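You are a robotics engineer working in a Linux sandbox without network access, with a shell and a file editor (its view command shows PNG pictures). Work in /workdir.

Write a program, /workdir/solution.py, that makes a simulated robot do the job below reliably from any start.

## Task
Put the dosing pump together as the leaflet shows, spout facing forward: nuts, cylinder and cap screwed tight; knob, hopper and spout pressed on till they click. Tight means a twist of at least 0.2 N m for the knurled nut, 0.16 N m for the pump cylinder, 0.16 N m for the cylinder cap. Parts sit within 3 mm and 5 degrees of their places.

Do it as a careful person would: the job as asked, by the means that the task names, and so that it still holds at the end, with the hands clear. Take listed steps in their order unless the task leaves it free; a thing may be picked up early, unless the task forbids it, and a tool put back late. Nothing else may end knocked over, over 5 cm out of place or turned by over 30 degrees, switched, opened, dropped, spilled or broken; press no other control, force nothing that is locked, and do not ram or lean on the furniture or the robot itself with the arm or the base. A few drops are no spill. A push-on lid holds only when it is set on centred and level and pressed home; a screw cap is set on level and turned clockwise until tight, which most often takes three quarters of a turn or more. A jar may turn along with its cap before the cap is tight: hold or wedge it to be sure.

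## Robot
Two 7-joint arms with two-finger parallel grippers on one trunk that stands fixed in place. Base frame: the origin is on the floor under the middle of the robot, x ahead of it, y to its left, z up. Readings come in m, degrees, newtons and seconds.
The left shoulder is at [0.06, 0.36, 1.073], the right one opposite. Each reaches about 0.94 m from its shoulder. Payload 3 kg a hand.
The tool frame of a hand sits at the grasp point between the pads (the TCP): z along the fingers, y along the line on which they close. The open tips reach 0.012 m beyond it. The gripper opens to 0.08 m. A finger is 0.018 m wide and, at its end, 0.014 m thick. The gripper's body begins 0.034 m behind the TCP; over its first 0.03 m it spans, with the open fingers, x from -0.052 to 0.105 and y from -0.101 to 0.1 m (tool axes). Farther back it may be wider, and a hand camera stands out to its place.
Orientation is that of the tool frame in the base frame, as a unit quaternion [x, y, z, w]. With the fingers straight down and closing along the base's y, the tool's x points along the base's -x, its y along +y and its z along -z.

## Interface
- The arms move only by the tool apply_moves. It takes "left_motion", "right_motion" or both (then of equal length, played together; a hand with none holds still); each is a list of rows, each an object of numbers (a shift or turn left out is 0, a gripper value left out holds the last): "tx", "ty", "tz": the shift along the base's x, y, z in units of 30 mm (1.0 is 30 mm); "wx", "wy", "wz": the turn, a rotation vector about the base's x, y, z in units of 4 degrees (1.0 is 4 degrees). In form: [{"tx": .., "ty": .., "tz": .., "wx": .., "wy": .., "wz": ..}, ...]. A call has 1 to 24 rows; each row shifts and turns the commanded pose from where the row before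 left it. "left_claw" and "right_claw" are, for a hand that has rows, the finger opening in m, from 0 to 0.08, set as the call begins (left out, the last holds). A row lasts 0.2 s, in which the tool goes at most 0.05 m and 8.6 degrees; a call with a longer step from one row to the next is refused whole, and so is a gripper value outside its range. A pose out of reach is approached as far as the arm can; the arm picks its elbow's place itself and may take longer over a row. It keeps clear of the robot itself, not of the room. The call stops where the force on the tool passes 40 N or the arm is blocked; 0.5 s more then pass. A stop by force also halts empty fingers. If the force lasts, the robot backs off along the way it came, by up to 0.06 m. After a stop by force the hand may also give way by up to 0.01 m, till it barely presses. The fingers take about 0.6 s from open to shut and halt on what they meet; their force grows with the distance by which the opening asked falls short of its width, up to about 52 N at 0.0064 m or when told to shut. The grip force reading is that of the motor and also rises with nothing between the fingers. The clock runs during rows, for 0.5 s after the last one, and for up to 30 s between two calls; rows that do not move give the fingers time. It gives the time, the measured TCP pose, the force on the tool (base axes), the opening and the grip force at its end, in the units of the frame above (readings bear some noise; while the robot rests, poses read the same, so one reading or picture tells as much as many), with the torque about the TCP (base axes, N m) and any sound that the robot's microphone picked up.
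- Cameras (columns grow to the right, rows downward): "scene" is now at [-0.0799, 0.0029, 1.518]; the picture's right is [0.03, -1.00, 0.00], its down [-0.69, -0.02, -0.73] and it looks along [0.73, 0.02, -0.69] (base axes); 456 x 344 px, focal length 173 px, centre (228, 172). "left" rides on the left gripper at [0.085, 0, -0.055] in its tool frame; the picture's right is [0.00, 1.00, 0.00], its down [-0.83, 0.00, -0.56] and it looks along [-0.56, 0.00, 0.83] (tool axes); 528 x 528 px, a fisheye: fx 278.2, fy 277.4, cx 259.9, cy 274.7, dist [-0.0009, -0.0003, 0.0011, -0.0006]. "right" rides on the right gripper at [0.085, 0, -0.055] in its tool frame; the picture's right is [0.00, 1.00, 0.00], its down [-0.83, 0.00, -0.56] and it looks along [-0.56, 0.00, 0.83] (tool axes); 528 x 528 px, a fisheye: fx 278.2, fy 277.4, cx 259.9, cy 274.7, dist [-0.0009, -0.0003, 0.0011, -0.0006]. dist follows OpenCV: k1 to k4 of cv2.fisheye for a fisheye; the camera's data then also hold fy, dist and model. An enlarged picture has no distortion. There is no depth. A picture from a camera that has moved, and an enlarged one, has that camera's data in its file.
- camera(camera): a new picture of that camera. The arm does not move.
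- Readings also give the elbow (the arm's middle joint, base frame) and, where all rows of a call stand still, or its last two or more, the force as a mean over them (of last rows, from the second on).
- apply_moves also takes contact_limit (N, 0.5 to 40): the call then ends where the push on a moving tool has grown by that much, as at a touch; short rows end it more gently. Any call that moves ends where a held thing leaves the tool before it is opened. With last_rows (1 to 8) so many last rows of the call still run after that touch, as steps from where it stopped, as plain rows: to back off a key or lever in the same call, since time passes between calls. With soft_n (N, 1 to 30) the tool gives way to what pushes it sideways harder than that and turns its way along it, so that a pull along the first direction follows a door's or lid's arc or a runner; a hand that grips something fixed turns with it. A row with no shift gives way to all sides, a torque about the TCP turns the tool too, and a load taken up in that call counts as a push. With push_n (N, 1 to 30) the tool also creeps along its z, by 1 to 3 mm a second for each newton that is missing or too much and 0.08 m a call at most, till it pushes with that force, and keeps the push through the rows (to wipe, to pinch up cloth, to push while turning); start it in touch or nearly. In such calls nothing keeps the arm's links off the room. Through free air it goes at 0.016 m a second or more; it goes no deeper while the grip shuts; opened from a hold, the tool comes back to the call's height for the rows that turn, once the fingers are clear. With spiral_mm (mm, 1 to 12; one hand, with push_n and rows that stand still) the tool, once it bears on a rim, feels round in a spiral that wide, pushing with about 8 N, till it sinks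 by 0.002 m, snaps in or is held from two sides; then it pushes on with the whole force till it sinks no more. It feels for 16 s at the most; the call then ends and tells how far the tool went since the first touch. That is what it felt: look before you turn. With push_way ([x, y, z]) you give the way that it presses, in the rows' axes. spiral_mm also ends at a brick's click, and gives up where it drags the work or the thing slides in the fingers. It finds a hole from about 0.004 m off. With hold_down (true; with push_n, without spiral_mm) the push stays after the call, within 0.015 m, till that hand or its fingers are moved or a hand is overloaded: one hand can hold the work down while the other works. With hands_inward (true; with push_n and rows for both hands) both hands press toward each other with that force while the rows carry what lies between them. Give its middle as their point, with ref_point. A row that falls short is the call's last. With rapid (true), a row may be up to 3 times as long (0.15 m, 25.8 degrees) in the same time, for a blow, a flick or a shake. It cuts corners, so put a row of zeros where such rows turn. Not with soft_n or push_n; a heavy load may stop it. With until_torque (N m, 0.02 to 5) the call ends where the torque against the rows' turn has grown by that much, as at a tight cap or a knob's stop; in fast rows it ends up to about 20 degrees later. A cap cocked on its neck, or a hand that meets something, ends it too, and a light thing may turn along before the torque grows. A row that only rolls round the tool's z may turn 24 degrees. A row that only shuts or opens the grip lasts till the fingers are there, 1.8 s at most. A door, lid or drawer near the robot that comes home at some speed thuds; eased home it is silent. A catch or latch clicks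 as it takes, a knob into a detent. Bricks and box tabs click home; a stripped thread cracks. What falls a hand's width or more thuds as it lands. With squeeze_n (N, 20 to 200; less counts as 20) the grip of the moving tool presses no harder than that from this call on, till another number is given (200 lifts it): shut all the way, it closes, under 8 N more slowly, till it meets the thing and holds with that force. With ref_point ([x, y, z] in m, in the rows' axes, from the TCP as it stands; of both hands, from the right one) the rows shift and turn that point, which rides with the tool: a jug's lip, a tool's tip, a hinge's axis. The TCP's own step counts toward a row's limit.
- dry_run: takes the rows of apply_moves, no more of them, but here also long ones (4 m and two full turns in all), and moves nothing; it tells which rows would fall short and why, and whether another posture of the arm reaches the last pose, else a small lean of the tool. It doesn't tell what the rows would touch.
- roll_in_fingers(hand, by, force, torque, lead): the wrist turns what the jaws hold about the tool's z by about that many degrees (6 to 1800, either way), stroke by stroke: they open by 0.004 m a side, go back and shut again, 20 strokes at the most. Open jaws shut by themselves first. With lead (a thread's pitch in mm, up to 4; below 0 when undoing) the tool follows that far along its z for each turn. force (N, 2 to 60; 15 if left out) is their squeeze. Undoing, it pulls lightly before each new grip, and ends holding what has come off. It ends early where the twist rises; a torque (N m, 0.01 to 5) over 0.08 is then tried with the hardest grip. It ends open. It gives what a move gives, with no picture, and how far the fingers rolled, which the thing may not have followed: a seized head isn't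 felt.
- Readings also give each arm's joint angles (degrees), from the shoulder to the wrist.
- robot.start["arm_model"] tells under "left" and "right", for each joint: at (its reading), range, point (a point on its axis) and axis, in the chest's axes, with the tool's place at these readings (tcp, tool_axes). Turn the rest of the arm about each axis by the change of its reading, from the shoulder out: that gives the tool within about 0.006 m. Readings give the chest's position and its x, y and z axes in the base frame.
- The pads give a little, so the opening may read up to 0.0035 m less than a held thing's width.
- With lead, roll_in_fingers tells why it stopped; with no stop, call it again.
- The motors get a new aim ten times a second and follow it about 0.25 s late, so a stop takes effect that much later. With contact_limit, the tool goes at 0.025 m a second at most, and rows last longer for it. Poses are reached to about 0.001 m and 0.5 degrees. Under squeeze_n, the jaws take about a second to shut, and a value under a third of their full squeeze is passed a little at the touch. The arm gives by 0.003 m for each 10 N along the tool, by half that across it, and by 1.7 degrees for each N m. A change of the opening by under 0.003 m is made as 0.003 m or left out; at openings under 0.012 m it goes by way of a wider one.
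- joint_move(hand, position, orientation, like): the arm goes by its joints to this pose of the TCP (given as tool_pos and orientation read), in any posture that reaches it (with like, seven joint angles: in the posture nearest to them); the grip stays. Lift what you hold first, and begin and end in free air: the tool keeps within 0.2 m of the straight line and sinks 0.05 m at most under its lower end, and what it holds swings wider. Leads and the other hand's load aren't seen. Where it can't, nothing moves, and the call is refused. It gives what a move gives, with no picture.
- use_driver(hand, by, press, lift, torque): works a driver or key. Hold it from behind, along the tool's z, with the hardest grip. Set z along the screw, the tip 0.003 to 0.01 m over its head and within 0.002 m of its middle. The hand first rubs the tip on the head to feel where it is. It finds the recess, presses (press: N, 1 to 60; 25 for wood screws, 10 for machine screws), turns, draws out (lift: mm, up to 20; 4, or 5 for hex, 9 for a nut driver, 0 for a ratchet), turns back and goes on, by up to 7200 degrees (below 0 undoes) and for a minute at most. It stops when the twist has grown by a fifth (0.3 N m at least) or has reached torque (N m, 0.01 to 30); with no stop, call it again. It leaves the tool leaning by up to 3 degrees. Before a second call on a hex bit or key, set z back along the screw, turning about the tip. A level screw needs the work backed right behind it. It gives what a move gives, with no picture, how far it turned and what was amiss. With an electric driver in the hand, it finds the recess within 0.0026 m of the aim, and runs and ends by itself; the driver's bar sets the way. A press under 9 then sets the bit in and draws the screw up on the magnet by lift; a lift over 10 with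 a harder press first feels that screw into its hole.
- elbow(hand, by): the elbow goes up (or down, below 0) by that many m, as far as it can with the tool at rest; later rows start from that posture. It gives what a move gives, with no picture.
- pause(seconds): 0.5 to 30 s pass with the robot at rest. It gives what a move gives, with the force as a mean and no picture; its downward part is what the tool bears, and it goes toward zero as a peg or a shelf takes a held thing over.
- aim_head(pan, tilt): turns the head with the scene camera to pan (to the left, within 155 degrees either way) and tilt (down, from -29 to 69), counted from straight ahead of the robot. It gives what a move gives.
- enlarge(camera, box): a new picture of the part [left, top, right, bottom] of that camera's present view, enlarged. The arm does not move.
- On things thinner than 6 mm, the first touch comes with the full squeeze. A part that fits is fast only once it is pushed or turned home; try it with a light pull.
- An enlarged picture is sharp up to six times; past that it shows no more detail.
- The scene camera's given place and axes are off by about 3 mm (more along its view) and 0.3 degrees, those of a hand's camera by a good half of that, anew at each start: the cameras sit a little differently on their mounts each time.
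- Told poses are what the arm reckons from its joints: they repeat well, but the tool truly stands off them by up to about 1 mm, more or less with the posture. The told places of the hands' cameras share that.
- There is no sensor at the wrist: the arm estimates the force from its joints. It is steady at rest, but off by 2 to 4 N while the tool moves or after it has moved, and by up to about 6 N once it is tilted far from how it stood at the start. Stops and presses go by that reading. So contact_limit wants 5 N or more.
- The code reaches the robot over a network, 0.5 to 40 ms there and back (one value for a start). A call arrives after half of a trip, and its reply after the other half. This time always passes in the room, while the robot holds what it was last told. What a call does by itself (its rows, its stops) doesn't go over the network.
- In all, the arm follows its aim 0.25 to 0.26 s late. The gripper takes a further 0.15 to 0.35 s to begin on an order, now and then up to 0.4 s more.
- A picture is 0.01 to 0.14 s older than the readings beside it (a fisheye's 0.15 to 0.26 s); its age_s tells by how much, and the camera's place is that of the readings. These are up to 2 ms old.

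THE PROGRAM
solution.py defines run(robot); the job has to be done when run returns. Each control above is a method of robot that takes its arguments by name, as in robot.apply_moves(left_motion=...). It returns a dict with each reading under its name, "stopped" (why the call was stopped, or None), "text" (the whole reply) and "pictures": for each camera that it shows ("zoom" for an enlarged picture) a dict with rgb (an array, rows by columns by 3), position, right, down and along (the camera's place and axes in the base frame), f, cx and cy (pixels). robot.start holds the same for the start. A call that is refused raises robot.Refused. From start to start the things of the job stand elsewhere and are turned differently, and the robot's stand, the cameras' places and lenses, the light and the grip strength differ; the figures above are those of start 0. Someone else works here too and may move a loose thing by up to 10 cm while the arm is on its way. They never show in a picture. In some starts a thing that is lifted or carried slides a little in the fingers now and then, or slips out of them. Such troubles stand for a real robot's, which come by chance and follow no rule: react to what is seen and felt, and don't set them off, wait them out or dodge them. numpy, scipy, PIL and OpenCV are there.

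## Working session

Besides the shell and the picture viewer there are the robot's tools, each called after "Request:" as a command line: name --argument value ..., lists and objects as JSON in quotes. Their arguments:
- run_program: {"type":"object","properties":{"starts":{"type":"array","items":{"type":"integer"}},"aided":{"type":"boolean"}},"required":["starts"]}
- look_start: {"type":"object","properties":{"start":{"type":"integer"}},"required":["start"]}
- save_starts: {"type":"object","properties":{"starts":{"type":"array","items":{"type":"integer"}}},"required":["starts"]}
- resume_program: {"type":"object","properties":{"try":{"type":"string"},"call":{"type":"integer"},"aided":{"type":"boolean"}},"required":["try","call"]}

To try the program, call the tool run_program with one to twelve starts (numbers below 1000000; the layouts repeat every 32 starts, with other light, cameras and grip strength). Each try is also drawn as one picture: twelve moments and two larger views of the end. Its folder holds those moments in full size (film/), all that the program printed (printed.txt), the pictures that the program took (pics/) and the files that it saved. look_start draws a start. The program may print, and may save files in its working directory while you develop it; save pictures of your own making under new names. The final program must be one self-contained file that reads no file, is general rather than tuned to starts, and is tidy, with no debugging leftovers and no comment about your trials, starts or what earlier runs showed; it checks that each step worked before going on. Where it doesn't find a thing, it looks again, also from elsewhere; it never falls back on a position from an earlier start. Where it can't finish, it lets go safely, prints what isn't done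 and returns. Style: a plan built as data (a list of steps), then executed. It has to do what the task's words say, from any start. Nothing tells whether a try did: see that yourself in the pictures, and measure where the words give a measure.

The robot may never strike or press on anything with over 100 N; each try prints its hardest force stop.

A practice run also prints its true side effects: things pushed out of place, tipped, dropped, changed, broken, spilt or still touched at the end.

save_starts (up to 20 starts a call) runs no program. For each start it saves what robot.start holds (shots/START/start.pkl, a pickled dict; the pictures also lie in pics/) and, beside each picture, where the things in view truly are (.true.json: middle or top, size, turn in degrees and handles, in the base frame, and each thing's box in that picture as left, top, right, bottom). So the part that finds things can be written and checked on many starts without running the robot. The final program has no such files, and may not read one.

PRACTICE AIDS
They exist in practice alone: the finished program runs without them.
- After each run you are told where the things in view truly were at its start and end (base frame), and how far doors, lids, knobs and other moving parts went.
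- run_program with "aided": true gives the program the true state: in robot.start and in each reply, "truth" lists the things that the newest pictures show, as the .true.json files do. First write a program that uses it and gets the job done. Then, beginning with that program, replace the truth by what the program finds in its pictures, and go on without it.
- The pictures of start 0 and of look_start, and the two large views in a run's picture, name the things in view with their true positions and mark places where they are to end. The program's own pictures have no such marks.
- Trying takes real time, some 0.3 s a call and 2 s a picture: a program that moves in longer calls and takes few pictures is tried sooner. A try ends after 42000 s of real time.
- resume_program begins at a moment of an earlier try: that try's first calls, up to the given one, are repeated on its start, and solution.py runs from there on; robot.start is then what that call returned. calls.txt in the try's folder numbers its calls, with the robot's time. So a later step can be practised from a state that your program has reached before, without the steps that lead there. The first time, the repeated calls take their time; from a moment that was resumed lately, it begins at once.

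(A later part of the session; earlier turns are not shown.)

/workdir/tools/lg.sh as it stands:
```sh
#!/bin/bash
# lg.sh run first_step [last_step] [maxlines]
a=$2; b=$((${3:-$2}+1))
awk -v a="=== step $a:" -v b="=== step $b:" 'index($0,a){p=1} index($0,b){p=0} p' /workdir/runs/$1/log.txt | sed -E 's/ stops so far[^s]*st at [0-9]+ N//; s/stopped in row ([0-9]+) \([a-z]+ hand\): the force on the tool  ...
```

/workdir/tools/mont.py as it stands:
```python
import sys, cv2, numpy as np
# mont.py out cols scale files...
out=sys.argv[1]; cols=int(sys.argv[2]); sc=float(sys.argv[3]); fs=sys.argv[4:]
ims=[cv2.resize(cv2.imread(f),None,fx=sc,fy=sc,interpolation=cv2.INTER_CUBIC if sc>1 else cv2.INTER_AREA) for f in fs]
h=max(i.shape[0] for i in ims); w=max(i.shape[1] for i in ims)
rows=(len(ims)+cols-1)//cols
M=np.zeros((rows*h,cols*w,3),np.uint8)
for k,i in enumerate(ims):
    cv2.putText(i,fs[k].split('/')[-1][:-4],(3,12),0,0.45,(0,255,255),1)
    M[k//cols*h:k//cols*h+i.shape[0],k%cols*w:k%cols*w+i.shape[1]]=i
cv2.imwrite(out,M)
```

Request:
run_program --starts '[17,7,4,9,14,19,22,27]' --aided true

```text
start 17: the program ran to its end; ended at 162 s after 107 calls; force stops 0; side effects: none; picture: runs/043_start17/film.png
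truly, at the start (base frame, m): pump stand middle [0.681, 0.011, 0.78], turned -27.0 degrees; valve block middle [0.753, 0.433, 0.76], turned -21.0 degrees; pump gasket middle [0.725, 0.357, 0.758], turned -21.0 degrees; valve cover middle [0.696, 0.281, 0.755], turned -21.0 degrees; valve seat middle [0.677, -0.203, 0.757], turned -91.0 degrees; valve ball middle [0.611, -0.202, 0.753], turned -91.0 degrees; valve seat middle [0.675, -0.279, 0.757], turned -91.0 degrees; valve ball middle [0.609, -0.278, 0.753], turned -91.0 degrees; pump piston middle [0.807, -0.282, 0.795], turned -91.0 degrees; knurled nut middle [0.608, -0.354, 0.754], turned -91.0 degrees; knurled nut middle [0.674, -0.355, 0.754], turned -91.0 degrees; pump cylinder middle [0.809, -0.206, 0.783], turned -91.0 degrees; cylinder cap middle [0.743, -0.205, 0.753], turned -91.0 degrees; piston knob middle [0.741, -0.281, 0.756], turned -91.0 degrees; pump hopper middle [0.806, -0.358, 0.791], turned -91.0 degrees; pump spout middle [0.735, -0.371, 0.767], turned -1.0 degrees
truly, at the end (base frame, m): pump stand middle [0.681, 0.011, 0.78], turned -27.0 degrees; valve block middle [0.681, 0.012, 0.769], turned -27.0 degrees; pump gasket middle [0.682, 0.011, 0.785], turned -27.0 degrees; valve cover middle [0.682, 0.011, 0.797], turned -27.0 degrees; valve seat middle [0.677, -0.203, 0.757], turned -91.0 degrees; valve ball middle [0.611, -0.202, 0.753], turned -91.0 degrees; valve seat middle [0.675, -0.279, 0.757], turned -91.0 degrees; valve ball middle [0.609, -0.278, 0.753], turned -91.0 degrees; pump piston middle [0.807, -0.282, 0.795], turned -91.0 degrees; knurled nut middle [0.608, -0.354, 0.754], turned -91.0 degrees; knurled nut middle [0.674, -0.355, 0.754], turned -91.0 degrees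; pump cylinder middle [0.809, -0.206, 0.783], turned -91.0 degrees; cylinder cap middle [0.743, -0.205, 0.753], turned -91.0 degrees; piston knob middle [0.741, -0.281, 0.756], turned -91.0 degrees; pump hopper middle [0.806, -0.358, 0.791], turned -91.0 degrees; pump spout middle [0.735, -0.371, 0.767], turned -1.0 degrees
gasket ok 65s F

start 7: the program ran to its end; ended at 216 s after 100 calls; force stops 0; side effects: none; picture: runs/043_start7/film.png
truly, at the start (base frame, m): pump stand middle [0.723, 0.093, 0.78], turned -15.0 degrees; valve block middle [0.677, 0.555, 0.76], turned 0.0 degrees; pump gasket middle [0.676, 0.474, 0.758], turned 0.0 degrees; valve cover middle [0.676, 0.393, 0.755], turned 0.0 degrees; valve seat middle [0.686, -0.105, 0.757], turned -87.0 degrees; valve ball middle [0.62, -0.109, 0.753], turned -87.0 degrees; valve seat middle [0.691, -0.181, 0.757], turned -87.0 degrees; valve ball middle [0.625, -0.185, 0.753], turned -87.0 degrees; pump piston middle [0.822, -0.174, 0.795], turned -87.0 degrees; knurled nut middle [0.629, -0.261, 0.754], turned -87.0 degrees; knurled nut middle [0.695, -0.257, 0.754], turned -87.0 degrees; pump cylinder middle [0.818, -0.098, 0.783], turned -87.0 degrees; cylinder cap middle [0.752, -0.102, 0.753], turned -87.0 degrees; piston knob middle [0.757, -0.177, 0.756], turned -87.0 degrees; pump hopper middle [0.827, -0.25, 0.791], turned -87.0 degrees; pump spout middle [0.757, -0.268, 0.767], turned 3.0 degrees
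truly, at the end (base frame, m): pump stand middle [0.669, 0.088, 0.78], turned -46.0 degrees; valve block middle [0.669, 0.089, 0.769], turned -46.0 degrees; pump gasket middle [0.672, 0.436, 0.757], turned 0.0 degrees; valve cover middle [0.676, 0.393, 0.755], turned 0.0 degrees; valve seat middle [0.686, -0.105, 0.757], turned -87.0 degrees; valve ball middle [0.62, -0.109, 0.753], turned -87.0 degrees; valve seat middle [0.691, -0.181, 0.757], turned -87.0 degrees; valve ball middle [0.625, -0.185, 0.753], turned -87.0 degrees; pump piston middle [0.822, -0.174, 0.795], turned -87.0 degrees; knurled nut middle [0.629, -0.261, 0.754], turned -87.0 degrees; knurled nut middle [0.695, -0.257, 0.754], turned -87.0 degrees; pump cylinder middle [0.818, -0.098, 0.783], turned -87.0 degrees; cylinder cap middle [0.752, -0.102, 0.753], turned -87.0 degrees; piston knob middle [0.757, -0.177, 0.756], turned -87.0 degrees; pump hopper middle [0.827, -0.25, 0.791], turned -87.0 degrees; pump spout middle [0.757, -0.268, 0.767], turned 3.0 degrees
gasket FAILED 108s F|no hand gets at the gasket|no hand gets at the gasket|no hand gets at the gasket|no hand gets at the gasket|no hand gets at the gasket

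start 4: the program ran to its end; ended at 212 s after 93 calls; force stops 1, the hardest at 40 N; side effects: none; picture: runs/043_start4/film.png
truly, at the start (base frame, m): pump stand middle [0.819, 0.115, 0.78], turned 100.0 degrees; valve block middle [0.74, 0.522, 0.76], turned 1.0 degrees; pump gasket middle [0.741, 0.441, 0.758], turned 1.0 degrees; valve cover middle [0.743, 0.36, 0.755], turned 1.0 degrees; valve seat middle [0.728, -0.127, 0.757], turned -90.0 degrees; valve ball middle [0.662, -0.127, 0.753], turned -90.0 degrees; valve seat middle [0.729, -0.203, 0.757], turned -90.0 degrees; valve ball middle [0.663, -0.203, 0.753], turned -90.0 degrees; pump piston middle [0.861, -0.202, 0.795], turned -90.0 degrees; knurled nut middle [0.663, -0.279, 0.754], turned -90.0 degrees; knurled nut middle [0.729, -0.279, 0.754], turned -90.0 degrees; pump cylinder middle [0.86, -0.126, 0.783], turned -90.0 degrees; cylinder cap middle [0.794, -0.126, 0.753], turned -90.0 degrees; piston knob middle [0.795, -0.202, 0.756], turned -90.0 degrees; pump hopper middle [0.861, -0.278, 0.791], turned -90.0 degrees; pump spout middle [0.791, -0.293, 0.767], turned 0.0 degrees
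truly, at the end (base frame, m): pump stand middle [0.656, 0.006, 0.78], turned -179.0 degrees; valve block middle [0.723, 0.418, 0.77], turned 1.0 degrees; pump gasket middle [0.742, 0.464, 0.756], turned 1.0 degrees; valve cover middle [0.743, 0.359, 0.755], turned 1.0 degrees; valve seat middle [0.728, -0.127, 0.757], turned -90.0 degrees; valve ball middle [0.662, -0.127, 0.753], turned -90.0 degrees; valve seat middle [0.729, -0.203, 0.757], turned -90.0 degrees; valve ball middle [0.663, -0.203, 0.753], turned -90.0 degrees; pump piston middle [0.861, -0.202, 0.795], turned -90.0 degrees; knurled nut middle [0.663, -0.279, 0.754], turned -90.0 degrees; knurled nut middle [0.729, -0.279, 0.754], turned -90.0 degrees; pump cylinder middle [0.86, -0.126, 0.783], turned -90.0 degrees; cylinder cap middle [0.794, -0.126, 0.753], turned -90.0 degrees; piston knob middle [0.795, -0.202, 0.756], turned -90.0 degrees; pump hopper middle [0.861, -0.278, 0.791], turned -90.0 degrees; pump spout middle [0.791, -0.293, 0.767], turned 0.0 degrees
block FAILED 131s F|the jaws shut to 56 mm instead of 48 mm|stopped in row 1 (left hand): the force on t|the jaws shut to 56 mm instead of 48 mm|the jaws shut to 56 mm instead of 48 mm|the jaws shut to 56 mm instead of 48 mm

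start 9: the program ran to its end; ended at 380 s after 167 calls; force stops 0; side effects: none; picture: runs/043_start9/film.png
truly, at the start (base frame, m): pump stand middle [0.768, 0.025, 0.78], turned -6.0 degrees; valve block middle [0.684, 0.417, 0.76], turned 26.0 degrees; pump gasket middle [0.72, 0.345, 0.758], turned 26.0 degrees; valve cover middle [0.756, 0.272, 0.755], turned 26.0 degrees; valve seat middle [0.698, -0.208, 0.757], turned -84.0 degrees; valve ball middle [0.633, -0.215, 0.753], turned -84.0 degrees; valve seat middle [0.707, -0.284, 0.757], turned -84.0 degrees; valve ball middle [0.641, -0.291, 0.753], turned -84.0 degrees; pump piston middle [0.838, -0.269, 0.795], turned -84.0 degrees; knurled nut middle [0.65, -0.367, 0.754], turned -84.0 degrees; knurled nut middle [0.715, -0.359, 0.754], turned -84.0 degrees; pump cylinder middle [0.83, -0.194, 0.783], turned -84.0 degrees; cylinder cap middle [0.764, -0.201, 0.753], turned -84.0 degrees; piston knob middle [0.772, -0.276, 0.756], turned -84.0 degrees; pump hopper middle [0.846, -0.345, 0.791], turned -84.0 degrees; pump spout middle [0.778, -0.367, 0.767], turned 6.0 degrees
truly, at the end (base frame, m): pump stand middle [0.67, -0.033, 0.78], turned 19.0 degrees; valve block middle [0.669, -0.033, 0.769], turned 19.0 degrees; pump gasket middle [0.736, 0.256, 0.746], turned -152.0 degrees; valve cover middle [0.693, 0.401, 0.755], turned 30.0 degrees; valve seat middle [0.698, -0.208, 0.757], turned -84.0 degrees; valve ball middle [0.633, -0.215, 0.753], turned -84.0 degrees; valve seat middle [0.707, -0.284, 0.757], turned -84.0 degrees; valve ball middle [0.641, -0.291, 0.753], turned -84.0 degrees; pump piston middle [0.838, -0.269, 0.795], turned -84.0 degrees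; knurled nut middle [0.65, -0.367, 0.754], turned -84.0 degrees; knurled nut middle [0.715, -0.359, 0.754], turned -84.0 degrees; pump cylinder middle [0.83, -0.194, 0.783], turned -84.0 degrees; cylinder cap middle [0.764, -0.201, 0.753], turned -84.0 degrees; piston knob middle [0.772, -0.276, 0.756], turned -84.0 degrees; pump hopper middle [0.846, -0.345, 0.791], turned -84.0 degrees; pump spout middle [0.778, -0.367, 0.767], turned 6.0 degrees
block ok 107s stopped in row 8 (left hand): the held thing|the jaws shut to 50 mm instead of 48 mm
gasket FAILED 211s the gasket is not where it was|stopped in row 3 (left hand): the held thing|F|no hand gets at the gasket|no hand gets at the gasket|no hand gets at the gasket

start 14: the program ran to its end; ended at 417 s after 197 calls; force stops 0; side effects: none; picture: runs/043_start14/film.png
truly, at the start (base frame, m): pump stand middle [0.765, 0.162, 0.78], turned -173.0 degrees; valve block middle [0.748, 0.511, 0.76], turned -16.0 degrees; pump gasket middle [0.725, 0.433, 0.758], turned -16.0 degrees; valve cover middle [0.702, 0.355, 0.755], turned -16.0 degrees; valve seat middle [0.695, -0.139, 0.757], turned -80.0 degrees; valve ball middle [0.63, -0.151, 0.753], turned -80.0 degrees; valve seat middle [0.708, -0.214, 0.757], turned -80.0 degrees; valve ball middle [0.644, -0.226, 0.753], turned -80.0 degrees; pump piston middle [0.838, -0.19, 0.795], turned -80.0 degrees; knurled nut middle [0.657, -0.301, 0.754], turned -80.0 degrees; knurled nut middle [0.722, -0.289, 0.754], turned -80.0 degrees; pump cylinder middle [0.825, -0.115, 0.783], turned -80.0 degrees; cylinder cap middle [0.76, -0.127, 0.753], turned -80.0 degrees; piston knob middle [0.773, -0.202, 0.756], turned -80.0 degrees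; pump hopper middle [0.852, -0.265, 0.791], turned -80.0 degrees; pump spout middle [0.785, -0.292, 0.767], turned 10.0 degrees
truly, at the end (base frame, m): pump stand middle [0.663, 0.029, 0.78], turned 156.0 degrees; valve block middle [0.663, 0.029, 0.769], turned -24.0 degrees; pump gasket middle [0.662, 0.03, 0.785], turned -24.0 degrees; valve cover middle [0.662, 0.03, 0.797], turned 156.0 degrees; valve seat middle [0.695, -0.139, 0.757], turned -80.0 degrees; valve ball middle [0.63, -0.151, 0.753], turned -80.0 degrees; valve seat middle [0.708, -0.214, 0.757], turned -80.0 degrees; valve ball middle [0.644, -0.226, 0.753], turned -80.0 degrees; pump piston middle [0.838, -0.19, 0.795], turned -80.0 degrees; knurled nut middle [0.657, -0.301, 0.754], turned -80.0 degrees; knurled nut middle [0.722, -0.289, 0.754], turned -80.0 degrees; pump cylinder middle [0.825, -0.115, 0.783], turned -80.0 degrees; cylinder cap middle [0.76, -0.127, 0.753], turned -80.0 degrees; piston knob middle [0.773, -0.202, 0.756], turned -80.0 degrees; pump hopper middle [0.852, -0.265, 0.791], turned -80.0 degrees; pump spout middle [0.785, -0.292, 0.767], turned 10.0 degrees
block ok 167s F|the block is not where it was
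gasket ok 141s the gasket is not where it was|the jaws shut to 20 mm instead of 47 mm|F

start 19: the program ran to its end; ended at 300 s after 140 calls; force stops 0; side effects: none; picture: runs/043_start19/film.png
truly, at the start (base frame, m): pump stand middle [0.732, 0.087, 0.78], turned 140.0 degrees; valve block middle [0.685, 0.484, 0.76], turned -2.0 degrees; pump gasket middle [0.682, 0.403, 0.758], turned -2.0 degrees; valve cover middle [0.679, 0.322, 0.755], turned -2.0 degrees; valve seat middle [0.73, -0.139, 0.757], turned -101.0 degrees; valve ball middle [0.665, -0.126, 0.753], turned -101.0 degrees; valve seat middle [0.715, -0.214, 0.757], turned -101.0 degrees; valve ball middle [0.65, -0.201, 0.753], turned -101.0 degrees; pump piston middle [0.844, -0.24, 0.795], turned -101.0 degrees; knurled nut middle [0.635, -0.275, 0.754], turned -101.0 degrees; knurled nut middle [0.7, -0.288, 0.754], turned -101.0 degrees; pump cylinder middle [0.859, -0.165, 0.783], turned -101.0 degrees; cylinder cap middle [0.794, -0.152, 0.753], turned -101.0 degrees; piston knob middle [0.779, -0.227, 0.756], turned -101.0 degrees; pump hopper middle [0.829, -0.314, 0.791], turned -101.0 degrees; pump spout middle [0.757, -0.315, 0.767], turned -11.0 degrees
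truly, at the end (base frame, m): pump stand middle [0.661, 0.023, 0.78], turned 160.0 degrees; valve block middle [0.661, 0.023, 0.769], turned -20.0 degrees; pump gasket middle [0.689, 0.356, 0.76], turned -2.0 degrees; valve cover middle [0.679, 0.322, 0.755], turned -2.0 degrees; valve seat middle [0.73, -0.139, 0.757], turned -101.0 degrees; valve ball middle [0.665, -0.126, 0.753], turned -101.0 degrees; valve seat middle [0.715, -0.214, 0.757], turned -101.0 degrees; valve ball middle [0.65, -0.201, 0.753], turned -101.0 degrees; pump piston middle [0.844, -0.24, 0.795], turned -101.0 degrees; knurled nut middle [0.635, -0.275, 0.754], turned -101.0 degrees; knurled nut middle [0.7, -0.288, 0.754], turned -101.0 degrees; pump cylinder middle [0.859, -0.165, 0.783], turned -101.0 degrees; cylinder cap middle [0.794, -0.152, 0.753], turned -101.0 degrees; piston knob middle [0.779, -0.227, 0.756], turned -101.0 degrees; pump hopper middle [0.829, -0.314, 0.791], turned -101.0 degrees; pump spout middle [0.757, -0.315, 0.767], turned -11.0 degrees
block ok 85s F
gasket FAILED 142s the gasket is not where it was|the fingers met something on the way to the |the jaws shut to 20 mm instead of 47 mm|F|the fingers met something on the way to the |the fingers met something on the way to the

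start 22: the program ran to its end; ended at 317 s after 173 calls; force stops 0; side effects: none; picture: runs/043_start22/film.png
truly, at the start (base frame, m): pump stand middle [0.768, -0.028, 0.78], turned 158.0 degrees; valve block middle [0.736, 0.388, 0.76], turned 9.0 degrees; pump gasket middle [0.748, 0.308, 0.758], turned 9.0 degrees; valve cover middle [0.76, 0.228, 0.755], turned 9.0 degrees; valve seat middle [0.697, -0.209, 0.757], turned -88.0 degrees; valve ball middle [0.631, -0.211, 0.753], turned -88.0 degrees; valve seat middle [0.7, -0.285, 0.757], turned -88.0 degrees; valve ball middle [0.634, -0.287, 0.753], turned -88.0 degrees; pump piston middle [0.832, -0.279, 0.795], turned -88.0 degrees; knurled nut middle [0.637, -0.363, 0.754], turned -88.0 degrees; knurled nut middle [0.703, -0.361, 0.754], turned -88.0 degrees; pump cylinder middle [0.829, -0.203, 0.783], turned -88.0 degrees; cylinder cap middle [0.763, -0.206, 0.753], turned -88.0 degrees; piston knob middle [0.766, -0.282, 0.756], turned -88.0 degrees; pump hopper middle [0.835, -0.355, 0.791], turned -88.0 degrees; pump spout middle [0.764, -0.373, 0.767], turned 2.0 degrees
truly, at the end (base frame, m): pump stand middle [0.673, 0.0, 0.78], turned 160.0 degrees; valve block middle [0.673, 0.0, 0.769], turned -20.0 degrees; pump gasket middle [0.673, 0.0, 0.785], turned 160.0 degrees; valve cover middle [0.672, 0.001, 0.797], turned 160.0 degrees; valve seat middle [0.697, -0.209, 0.757], turned -88.0 degrees; valve ball middle [0.631, -0.211, 0.753], turned -88.0 degrees; valve seat middle [0.7, -0.285, 0.757], turned -88.0 degrees; valve ball middle [0.634, -0.287, 0.753], turned -88.0 degrees; pump piston middle [0.832, -0.279, 0.795], turned -88.0 degrees; knurled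 nut middle [0.637, -0.363, 0.754], turned -88.0 degrees; knurled nut middle [0.703, -0.361, 0.754], turned -88.0 degrees; pump cylinder middle [0.829, -0.203, 0.783], turned -88.0 degrees; cylinder cap middle [0.763, -0.206, 0.753], turned -88.0 degrees; piston knob middle [0.766, -0.282, 0.756], turned -88.0 degrees; pump hopper middle [0.835, -0.355, 0.791], turned -88.0 degrees; pump spout middle [0.764, -0.373, 0.767], turned 2.0 degrees
block ok 60s F
gasket ok 135s F
cover ok 66s F

start 27: the program ran to its end; ended at 329 s after 181 calls; force stops 0; side effects: none; picture: runs/043_start27/film.png
truly, at the start (base frame, m): pump stand middle [0.728, 0.08, 0.78], turned -145.0 degrees; valve block middle [0.71, 0.447, 0.76], turned 12.0 degrees; pump gasket middle [0.728, 0.368, 0.758], turned 12.0 degrees; valve cover middle [0.745, 0.289, 0.755], turned 12.0 degrees; valve seat middle [0.739, -0.197, 0.757], turned -106.0 degrees; valve ball middle [0.676, -0.178, 0.753], turned -106.0 degrees; valve seat middle [0.718, -0.27, 0.757], turned -106.0 degrees; valve ball middle [0.655, -0.252, 0.753], turned -106.0 degrees; pump piston middle [0.845, -0.306, 0.795], turned -106.0 degrees; knurled nut middle [0.634, -0.325, 0.754], turned -106.0 degrees; knurled nut middle [0.697, -0.343, 0.754], turned -106.0 degrees; pump cylinder middle [0.866, -0.233, 0.783], turned -106.0 degrees; cylinder cap middle [0.803, -0.215, 0.753], turned -106.0 degrees; piston knob middle [0.782, -0.288, 0.756], turned -106.0 degrees; pump hopper middle [0.824, -0.379, 0.791], turned -106.0 degrees; pump spout middle [0.752, -0.374, 0.767], turned -16.0 degrees
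truly, at the end (base frame, m): pump stand middle [0.651, -0.01, 0.78], turned -132.0 degrees; valve block middle [0.651, -0.011, 0.769], turned 48.0 degrees; pump gasket middle [0.651, -0.009, 0.785], turned 48.0 degrees; valve cover middle [0.651, -0.01, 0.797], turned -132.0 degrees; valve seat middle [0.739, -0.197, 0.757], turned -106.0 degrees; valve ball middle [0.676, -0.178, 0.753], turned -106.0 degrees; valve seat middle [0.718, -0.27, 0.757], turned -106.0 degrees; valve ball middle [0.655, -0.252, 0.753], turned -106.0 degrees; pump piston middle [0.845, -0.306, 0.795], turned -106.0 degrees; knurled nut middle [0.634, -0.325, 0.754], turned -106.0 degrees; knurled nut middle [0.697, -0.343, 0.754], turned -106.0 degrees; pump cylinder middle [0.866, -0.233, 0.783], turned -106.0 degrees; cylinder cap middle [0.803, -0.215, 0.753], turned -106.0 degrees; piston knob middle [0.782, -0.288, 0.756], turned -106.0 degrees; pump hopper middle [0.824, -0.379, 0.791], turned -106.0 degrees; pump spout middle [0.752, -0.374, 0.767], turned -16.0 degrees
block ok 86s F
gasket ok 108s the gasket is not where it was|stopped in row 1 (left hand): the held thing
cover ok 63s F
```

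```bash
cd /workdir; for s in 7 9 19; do echo "== $s"; grep "fit stray.*x2\|plan m\|Setback\|fit gasket" runs/043_start$s/log.txt | tail -14 | cut -c1-175 | sed 's/   */ /g'; done; echo == 4; W=170 tools/lg.sh 043_start4 2 2 400 | tail -42 | grep -v "claw: 0.08 " | head -24; python3 tools/mont.py /tmp/m.png 4 0.85 $(for s in 7 9 19 4; do ls runs/043_start$s/v/*.jpg | tail -2; done)
```

```text
== 7
[ 85 164.0] plan move cover tilt 0 at [677.0, 392.0, 755.0] cost inf None cpu 0.1
[ 85 164.0] >>> Setback in setting the gasket in: no hand gets at the gasket
[ 91 183.0] fit stray gasket x2 m [339, 339, 335] sup 0.87 col 1.00 mid [673.0, 436.0, 757.0] tilt 28 | err [1.0, 0.0, 0.0] tilt 27 cpu 10.0
[ 91 183.0] plan mount gasket tilt 28 cost 554.3
[ 91 183.0] plan move gasket tilt 28 at [673.0, 436.0, 757.0] cost inf None cpu 0.2
[ 91 183.0] plan move gasket tilt 28 at [673.0, 436.0, 757.0] cost 9.8 left lean 0 heading -0 waist -7 skew 28 set_down cpu 0.6
[ 91 183.0] plan move cover tilt 0 at [677.0, 392.0, 755.0] cost inf None cpu 0.1
[ 91 183.0] >>> Setback in setting the gasket in: no hand gets at the gasket
[ 97 205.0] fit stray gasket x2 m [338, 338, 35] sup 0.86 col 1.00 mid [673.0, 436.0, 758.0] tilt 27 | err [1.0, -0.0, 1.0] tilt 27 cpu 5.2
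[ 97 205.0] plan mount gasket tilt 27 cost 476.2
[ 97 205.0] plan move gasket tilt 27 at [673.0, 436.0, 758.0] cost inf None cpu 0.1
[ 97 205.0] plan move gasket tilt 27 at [673.0, 436.0, 758.0] cost 9.0 left lean -0 heading -0 waist -7 skew 27 set_down cpu 0.5
[ 97 205.0] plan move cover tilt 0 at [677.0, 392.0, 755.0] cost inf None cpu 0.1
[ 97 205.0] >>> Setback in setting the gasket in: no hand gets at the gasket
== 9
[ 139 308.3] fit gasket sup 0.89 col 1.00 m 361 at [747.6, 288.8, 744.5] yaw 29.6 tilt 0.2 shift [-0.2, 0.1, -0.2] | err [-0.4, -0.2] z -0.5 yaw -0.4 tilt 0
[ 144 316.0] >>> Setback in setting the gasket in: FORCED DROP
[ 151 332.8] fit stray gasket x2 m [393, 392, 392] sup 0.94 col 1.00 mid [735.0, 256.0, 746.0] tilt 1 | err [-1.0, -0.0, -0.0] tilt 0 cpu 5.7
[ 151 332.8] plan mount gasket tilt 0 cost 171.5
[ 151 332.8] plan move gasket tilt 0 at [735.0, 256.0, 746.0] cost inf None cpu 0.1
[ 151 332.8] >>> Setback in setting the gasket in: no hand gets at the gasket
[ 158 351.4] fit stray gasket x2 m [388, 388, 388] sup 0.94 col 1.00 mid [735.0, 256.0, 746.0] tilt 1 | err [-1.0, -0.0, -0.0] tilt 0 cpu 5.8
[ 158 351.4] plan mount gasket tilt 0 cost 178.5
[ 158 351.4] plan move gasket tilt 0 at [735.0, 256.0, 746.0] cost inf None cpu 0.1
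[ 158 351.4] >>> Setback in setting the gasket in: no hand gets at the gasket
[ 164 367.8] fit stray gasket x2 m [372, 372, 100] sup 0.91 col 1.00 mid [735.0, 255.0, 747.0] tilt 1 | err [-1.0, -1.0, 1.0] tilt 0 cpu 6.1
[ 164 367.8] plan mount gasket tilt 0 cost 139.4
[ 164 367.8] plan move gasket tilt 0 at [735.0, 255.0, 747.0] cost inf None cpu 0.1
[ 164 367.8] >>> Setback in setting the gasket in: no hand gets at the gasket
== 19
[ 108 220.9] fit stray gasket x2 m [343, 93, 93] sup 0.86 col 1.00 mid [691.0, 417.0, 758.0] tilt 1 | err [0.0, 0.0, 0.0] tilt 0 cpu 4.9
[ 108 220.9] plan mount gasket tilt 0 cost 6.6
[ 111 230.9] fit gasket sup 0.91 col 1.00 m 373 at [691.9, 417.0, 756.8] yaw -0.3 tilt 0.1 shift [0.6, -0.3, 0.0] | err [0.9, -0.0] z -0.2 yaw -0.3 tilt 0
[ 116 238.6] >>> Setback in setting the gasket in: FORCED DROP
[ 123 255.2] fit stray gasket x2 m [334, 333, 74] sup 0.87 col 1.00 mid [691.0, 355.0, 760.0] tilt 37 | err [0.0, 0.0, 0.0] tilt 36 cpu 6.3
[ 123 255.2] plan mount gasket tilt 37 cost inf
[ 123 255.2] plan move gasket tilt 37 at [691.0, 355.0, 760.0] cost 4.4 left lean 13 heading -117 waist 3 skew 0 set_down cpu 0.8
[ 126 265.4] fit gasket sup 0.95 col 1.00 m 410 at [690.8, 352.9, 759.2] yaw -2.0 tilt 36.7 shift [-0.6, -1.6, 0.1] | err [-0.2, -1.2] z 14.2 yaw -0.0 tilt 36
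[ 127 267.9] >>> Setback in setting the gasket in: the fingers met something on the way to the gasket
[ 133 278.8] fit stray gasket x2 m [364, 364, 57] sup 0.91 col 1.00 mid [690.0, 355.0, 760.0] tilt 36 | err [0.0, -1.0, 0.0] tilt 35 cpu 6.0
[ 133 278.8] plan mount gasket tilt 36 cost inf
[ 133 278.8] plan move gasket tilt 36 at [690.0, 355.0, 760.0] cost 7.3 left lean 12 heading -67 waist 3 skew -0 set_down cpu 0.9
[ 136 291.4] fit gasket sup 0.95 col 1.00 m 414 at [690.2, 353.4, 758.8] yaw 178.2 tilt 35.6 shift [-0.1, -0.3, -0.1] | err [0.2, -1.7] z 13.8 yaw 0.2 tilt 35
[ 137 293.9] >>> Setback in setting the gasket in: the fingers met something on the way to the gasket
== 4
p22 63 fit stray block x2 m [401,401,109] sup 0.96 col 1.00 mid [722.0,413.0,767.0] tilt 26 | err [0.0,-2.0,-2.0] tilt 26 cpu 7.2
63 plan mount block tilt 26 cost 24.1
63 plan move block tilt 26 at [722.0,413.0,767.0] cost 19.7 left lean 0 heading 1 waist 12 skew -26 set_down cpu 0.9
64 L r11 dt11.1 claw: 0.0746 [766.9,420.8,877.0] y1 l-0 q7 -4 F [0.0,0.8,0.9] T-0.27 w74.9
p23 66 fit block sup 0.95 col 1.00 m 411 at [722.5,420.5,754.0] yaw 1.0 tilt 26.3 shift [0.2,0.3,0.2] | err [0.6,-1.1] z 9.0 yaw 0.0 tilt 26
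66 L r2 dt1.0  [766.9,421.2,822.0] y1 l0 q7 -4 F [-1.6,1.5,0.2] T-0.11 w74.9
67 L r2 dt2.4 cl: 8 [767.2,421.2,776.5] y1 l-0 q7 -4 F [-2.8,0.3,2.1] T-0.10 w74.9
68 L r2 dt1.8 sq: 200,claw: 0.0 [767.4,419.0,777.4] y1 l-0 q7 -4 F [-1.2,-2.0,2.3] T-0.10 w56.3
68 >>> Setback in setting the block in: the jaws shut to 56 mm instead of 48 mm
69 L r1 dt1.1 claw: 0.0683 [767.2,420.7,776.8] y1 l-0 q7 -5 F [1.2,-1.1,1.2] T-0.05 w68.3
70 L r3 dt2.1 cl: 20 [766.9,421.0,806.5] y1 l-0 q7 -5 F [-0.4,2.6,-0.8] T-0.18 w68.3
p25 74 fit stray block x2 m [378,378,66] sup 0.93 col 1.00 mid [723.0,413.0,767.0] tilt 24 | err [1.0,-1.0,-2.0] tilt 24 cpu 5.4
74 plan mount block tilt 24 cost 18.8
75 L r23 dt10.8 claw: 0.0723 [721.8,418.2,877.1] y1 l-10 q7 -4 F [-0.5,0.7,-1.1] T-0.18 w72.1
p26 77 fit block sup 0.97 col 1.00 m 405 at [722.5,418.6,753.3] yaw 0.9 tilt 23.6 shift [-0.1,-0.0,-0.1] | err [0.6,-1.4] z 8.3 yaw -0.1 tilt 24
77 L r2 dt1.0  [723.6,418.3,822.9] y1 l-10 q7 -4 F [1.0,2.4,1.6] T-0.17 w72.1
78 L r2 dt2.3 cl: 8 [723.8,418.2,778.1] y1 l-10 q7 -4 F [0.0,0.9,0.9] T0.01 w72.1
79 L r2 dt1.8 sq: 200,claw: 0.0 [724.5,416.8,778.6] y1 l-10 q7 -4 F [-0.8,-0.8,2.1] T0.03 w56.0
79 >>> Setback in setting the block in: the jaws shut to 56 mm instead of 48 mm
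80 L r1 dt1.6 claw: 0.068 [724.5,416.6,778.5] y1 l-10 q7 -4 F [0.5,2.0,-0.3] T-0.01 w67.9
81 L r3 dt2.1 cl: 20 [724.0,416.4,807.6] y1 l-10 q7 -4 F [-0.1,0.2,-1.6] T-0.18 w67.9
p28 85 fit stray block x2 m [397,396,126] sup 0.95 col 1.00 mid [723.0,415.0,768.0] tilt 29 | err [0.0,-2.0,-2.0] tilt 29 cpu 7.9
85 plan mount block tilt 29 cost 32.9
85 plan move block tilt 29 at [723.0,415.0,768.0] cost 22.8 left lean -0 heading 1 waist 11 skew -29 set_down cpu 0.8
```

View /tmp/m.png

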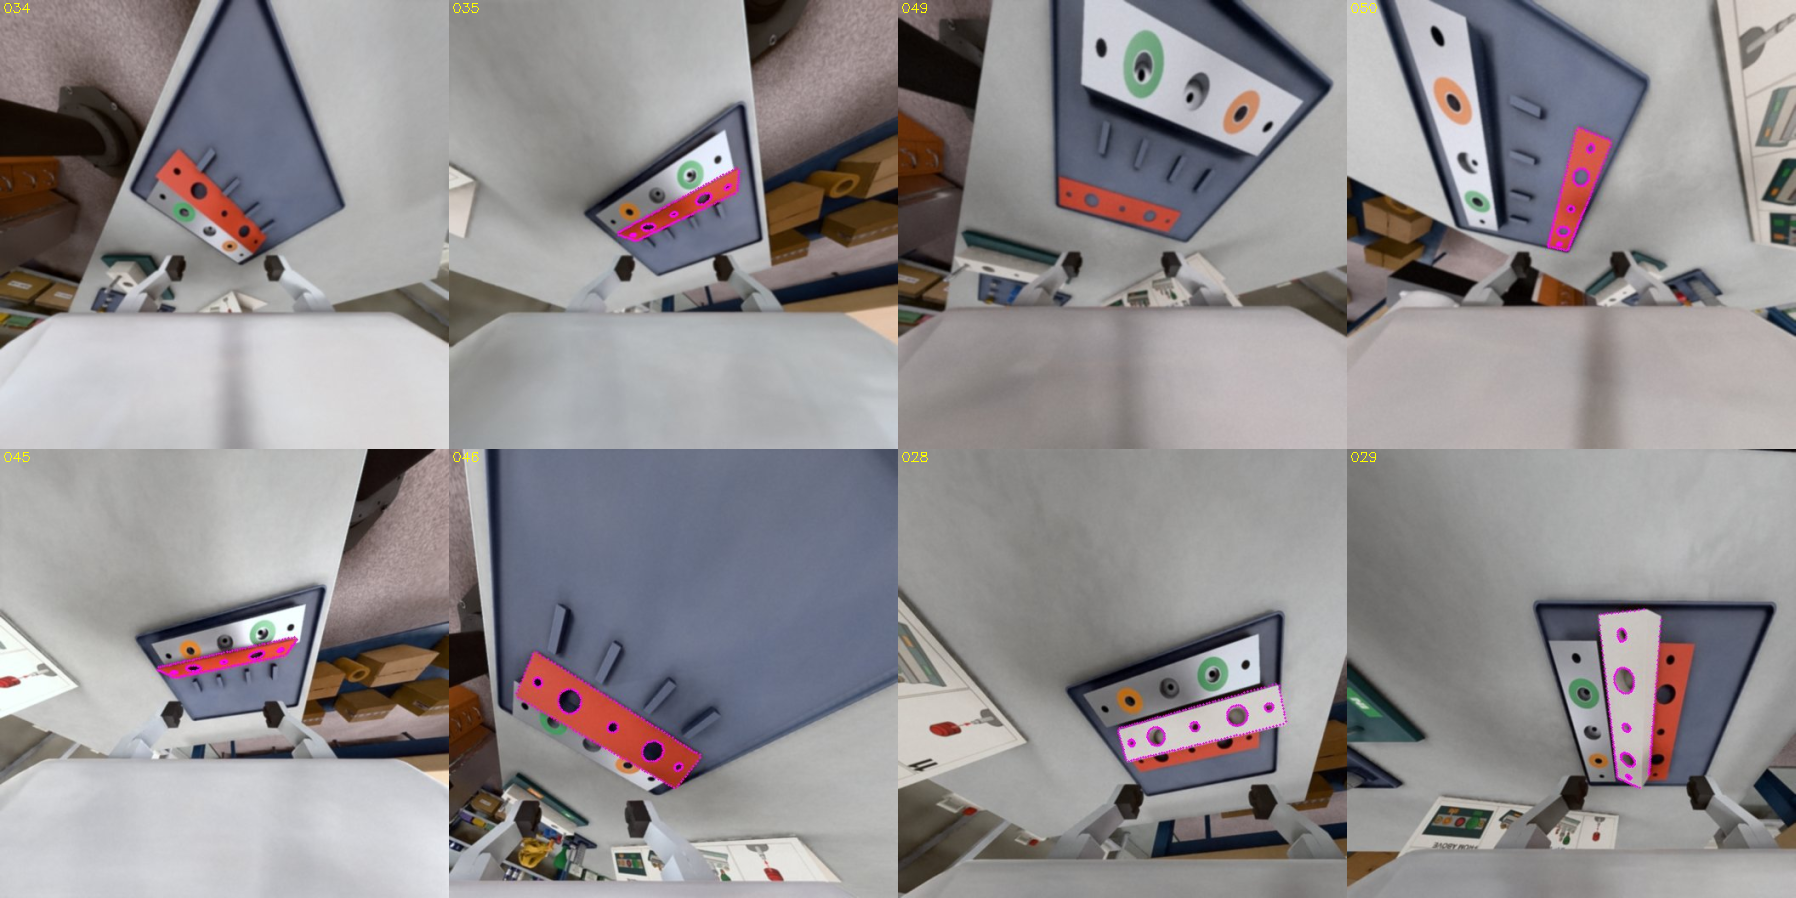

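```bash
cd /workdir && for r in 043_start14 043_start19 043_start9 043_start27; do echo "== $r"; W=165 tools/lg.sh $r 7 7 400 | grep -v "x1 m\|claw: 0.08 " | grep -B7 -m2 "jaws shut\|Setback.*held thing\|Setback.*fingers met" | head -22; done
```

```text
== 043_start14
110 plan mount gasket tilt 24 cost 93.2
110 plan move gasket tilt 24 at [731.0,455.0,756.0] cost 8.0 left lean -0 heading -16 waist -6 skew 24 set_down cpu 0.6
111 L r17 dt12.2 claw: 0.0717 [688.3,466.9,857.6] y-16 l-1 q7 -23 F [0.7,0.4,0.3] T-0.14 w71.8
p45 113 fit gasket sup 0.86 col 0.99 m 318 at [730.9,454.1,754.3] yaw 163.6 tilt 23.6 shift [-0.3,-0.5,-0.2] | err [0.0,-0.3] z 9.3 yaw -0.4 tilt 23
113 L r2 dt1.0  [687.8,466.3,802.7] y-16 l-1 q7 -21 F [1.0,0.7,-0.1] T-0.19 w71.8
114 L r2 dt2.3 cl: 8 [687.9,467.0,757.5] y-16 l-0 q7 -21 F [1.1,0.4,2.9] T0.13 w71.8
115 L r2 dt3.3 sq: 20,claw: 0.0 [688.1,466.5,758.0] y-16 l-0 q7 -21 F [0.9,0.8,3.1] T0.02 w20.3
115 >>> Setback in setting the gasket in: the jaws shut to 20 mm instead of 47 mm
== 043_start19
p33 87 fit stray gasket x2 m [368,366,28] sup 0.90 col 1.00 mid [688.0,426.0,756.0] tilt 23 | err [1.0,1.0,-0.0] tilt 23 cpu 6.5
87 plan mount gasket tilt 23 cost 86.2
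87 plan move gasket tilt 23 at [688.0,426.0,756.0] cost 8.1 left lean -0 heading -2 waist -6 skew 23 set_down cpu 0.8
88 L r17 dt11.4 claw: 0.0714 [641.8,427.0,858.8] y-1 l0 q7 -9 F [1.9,0.9,-0.1] T0.02 w71.0
p34 90 fit gasket sup 0.83 col 1.00 m 306 at [688.2,424.8,754.4] yaw -1.7 tilt 23.2 shift [0.7,-0.7,-0.0] | err [1.2,0.4] z 9.4 yaw 0.3 tilt 23
90 L r2 dt1.0  [643.4,426.5,802.4] y-1 l0 q7 -9 F [0.6,1.8,0.7] T0.04 w71.0
91 L r2 dt2.3 cl: 8 [642.5,426.0,769.5] y-1 l0 q7 -9 F [0.1,1.6,-0.1] T-0.08 w71.0 STOP-contact r2
91 >>> Setback in setting the gasket in: the fingers met something on the way to the gasket
--
97 plan mount gasket tilt 23 cost 81.9
97 plan move gasket tilt 23 at [688.0,426.0,756.0] cost 8.0 left lean -0 heading -2 waist -6 skew 23 set_down cpu 0.8
98 L r17 dt11.0 claw: 0.0711 [733.3,424.2,857.3] y-2 l-0 q7 -8 F [0.3,-0.3,-0.1] T-0.06 w71.0
p37 100 fit gasket sup 0.90 col 1.00 m 385 at [688.3,424.8,754.2] yaw -1.7 tilt 23.1 shift [0.3,-0.7,-0.1] | err [1.3,0.4] z 9.2 yaw 0.3 tilt 23
100 L r2 dt1.0  [734.1,423.0,802.2] y-2 l-0 q7 -8 F [0.4,0.0,0.2] T-0.05 w71.0
101 L r2 dt2.4 cl: 8 [733.8,423.7,757.6] y-2 l-0 q7 -9 F [0.1,0.9,0.5] T-0.09 w70.8
102 L r2 dt3.7 sq: 20,claw: 0.0 [734.0,423.7,758.3] y-2 l0 q7 -9 F [0.6,0.0,2.2] T0.06 w19.8
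102 >>> Setback in setting the gasket in: the jaws shut to 20 mm instead of 47 mm
== 043_start9
88 plan move cover tilt 0 at [755.0,272.0,755.0] cost 8.2 left lean 0 heading -154 waist 20 skew 0 set_down cpu 3.2
89 L r14 dt16.0 claw: 0.064 [754.3,271.8,874.6] y-153 l0 q7 -132 F [-2.2,0.7,0.4] T0.04 w63.7
p35 91 fit cover sup 0.75 col 0.99 m 412 at [755.4,271.9,744.4] yaw 26.4 tilt 0.0 shift [0.7,0.3,-0.5] | err [-0.6,-0.1] z -0.6 yaw 0.4
91 L r3 dt1.4  [755.7,272.4,794.5] y-153 l0 q7 -131 F [0.9,0.9,2.4] T-0.03 w63.7
92 L r2 dt1.8 cl: 8 [755.6,272.1,765.6] y-153 l0 q7 -131 F [-0.1,0.7,4.5] T0.05 w63.7
93 L r2 dt1.8 sq: 200,claw: 0.0 [755.6,272.1,765.1] y-153 l0 q7 -131 F [-0.8,1.8,4.2] T-0.09 w47.9
94 L r3 dt1.2  [754.9,272.0,784.7] y-153 l0 q7 -131 F [-0.2,0.0,0.0] T-0.15 w34.7 stopped in row 3 (left hand): the held thing left the tool
94 >>> Setback in setting the gasket in: stopped in row 3 (left hand): the held thing left the tool
== 043_start27
108 L r5 dt6.7 claw: 0.0594 [663.3,414.1,861.1] y-166 l2 q7 -170 F [0.5,1.0,-0.4] T0.12 w58.9
p38 110 fit gasket sup 0.90 col 1.00 m 364 at [662.1,413.7,748.3] yaw 14.1 tilt 2.1 shift [-1.2,-0.3,0.2] | err [-0.8,0.7] z 3.3 yaw 0.1 tilt 2
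110 L r2 dt1.0  [662.1,413.8,802.5] y-166 l2 q7 -170 F [0.0,-1.2,0.5] T0.07 w58.9
111 L r2 dt2.3 cl: 8 [662.0,413.5,757.5] y-166 l2 q7 -169 F [-0.6,-0.3,-0.7] T0.17 w58.9
112 L r2 dt1.8 sq: 20,claw: 0.0 [661.9,413.5,757.5] y-166 l2 q7 -169 F [-0.7,-0.3,-0.6] T0.17 w47.5
113 L r3 dt1.1  [662.5,413.2,777.3] y-166 l2 q7 -170 F [-1.9,-1.0,-1.4] T-0.14 w47.9
114 L r2 dt1.0  [662.1,413.4,788.6] y-166 l2 q7 -170 F [-0.1,-0.8,0.2] T0.00 w30.4 stopped in row 1 (left hand): the held thing left the tool
114 >>> Setback in setting the gasket in: stopped in row 1 (left hand): the held thing left the tool
```

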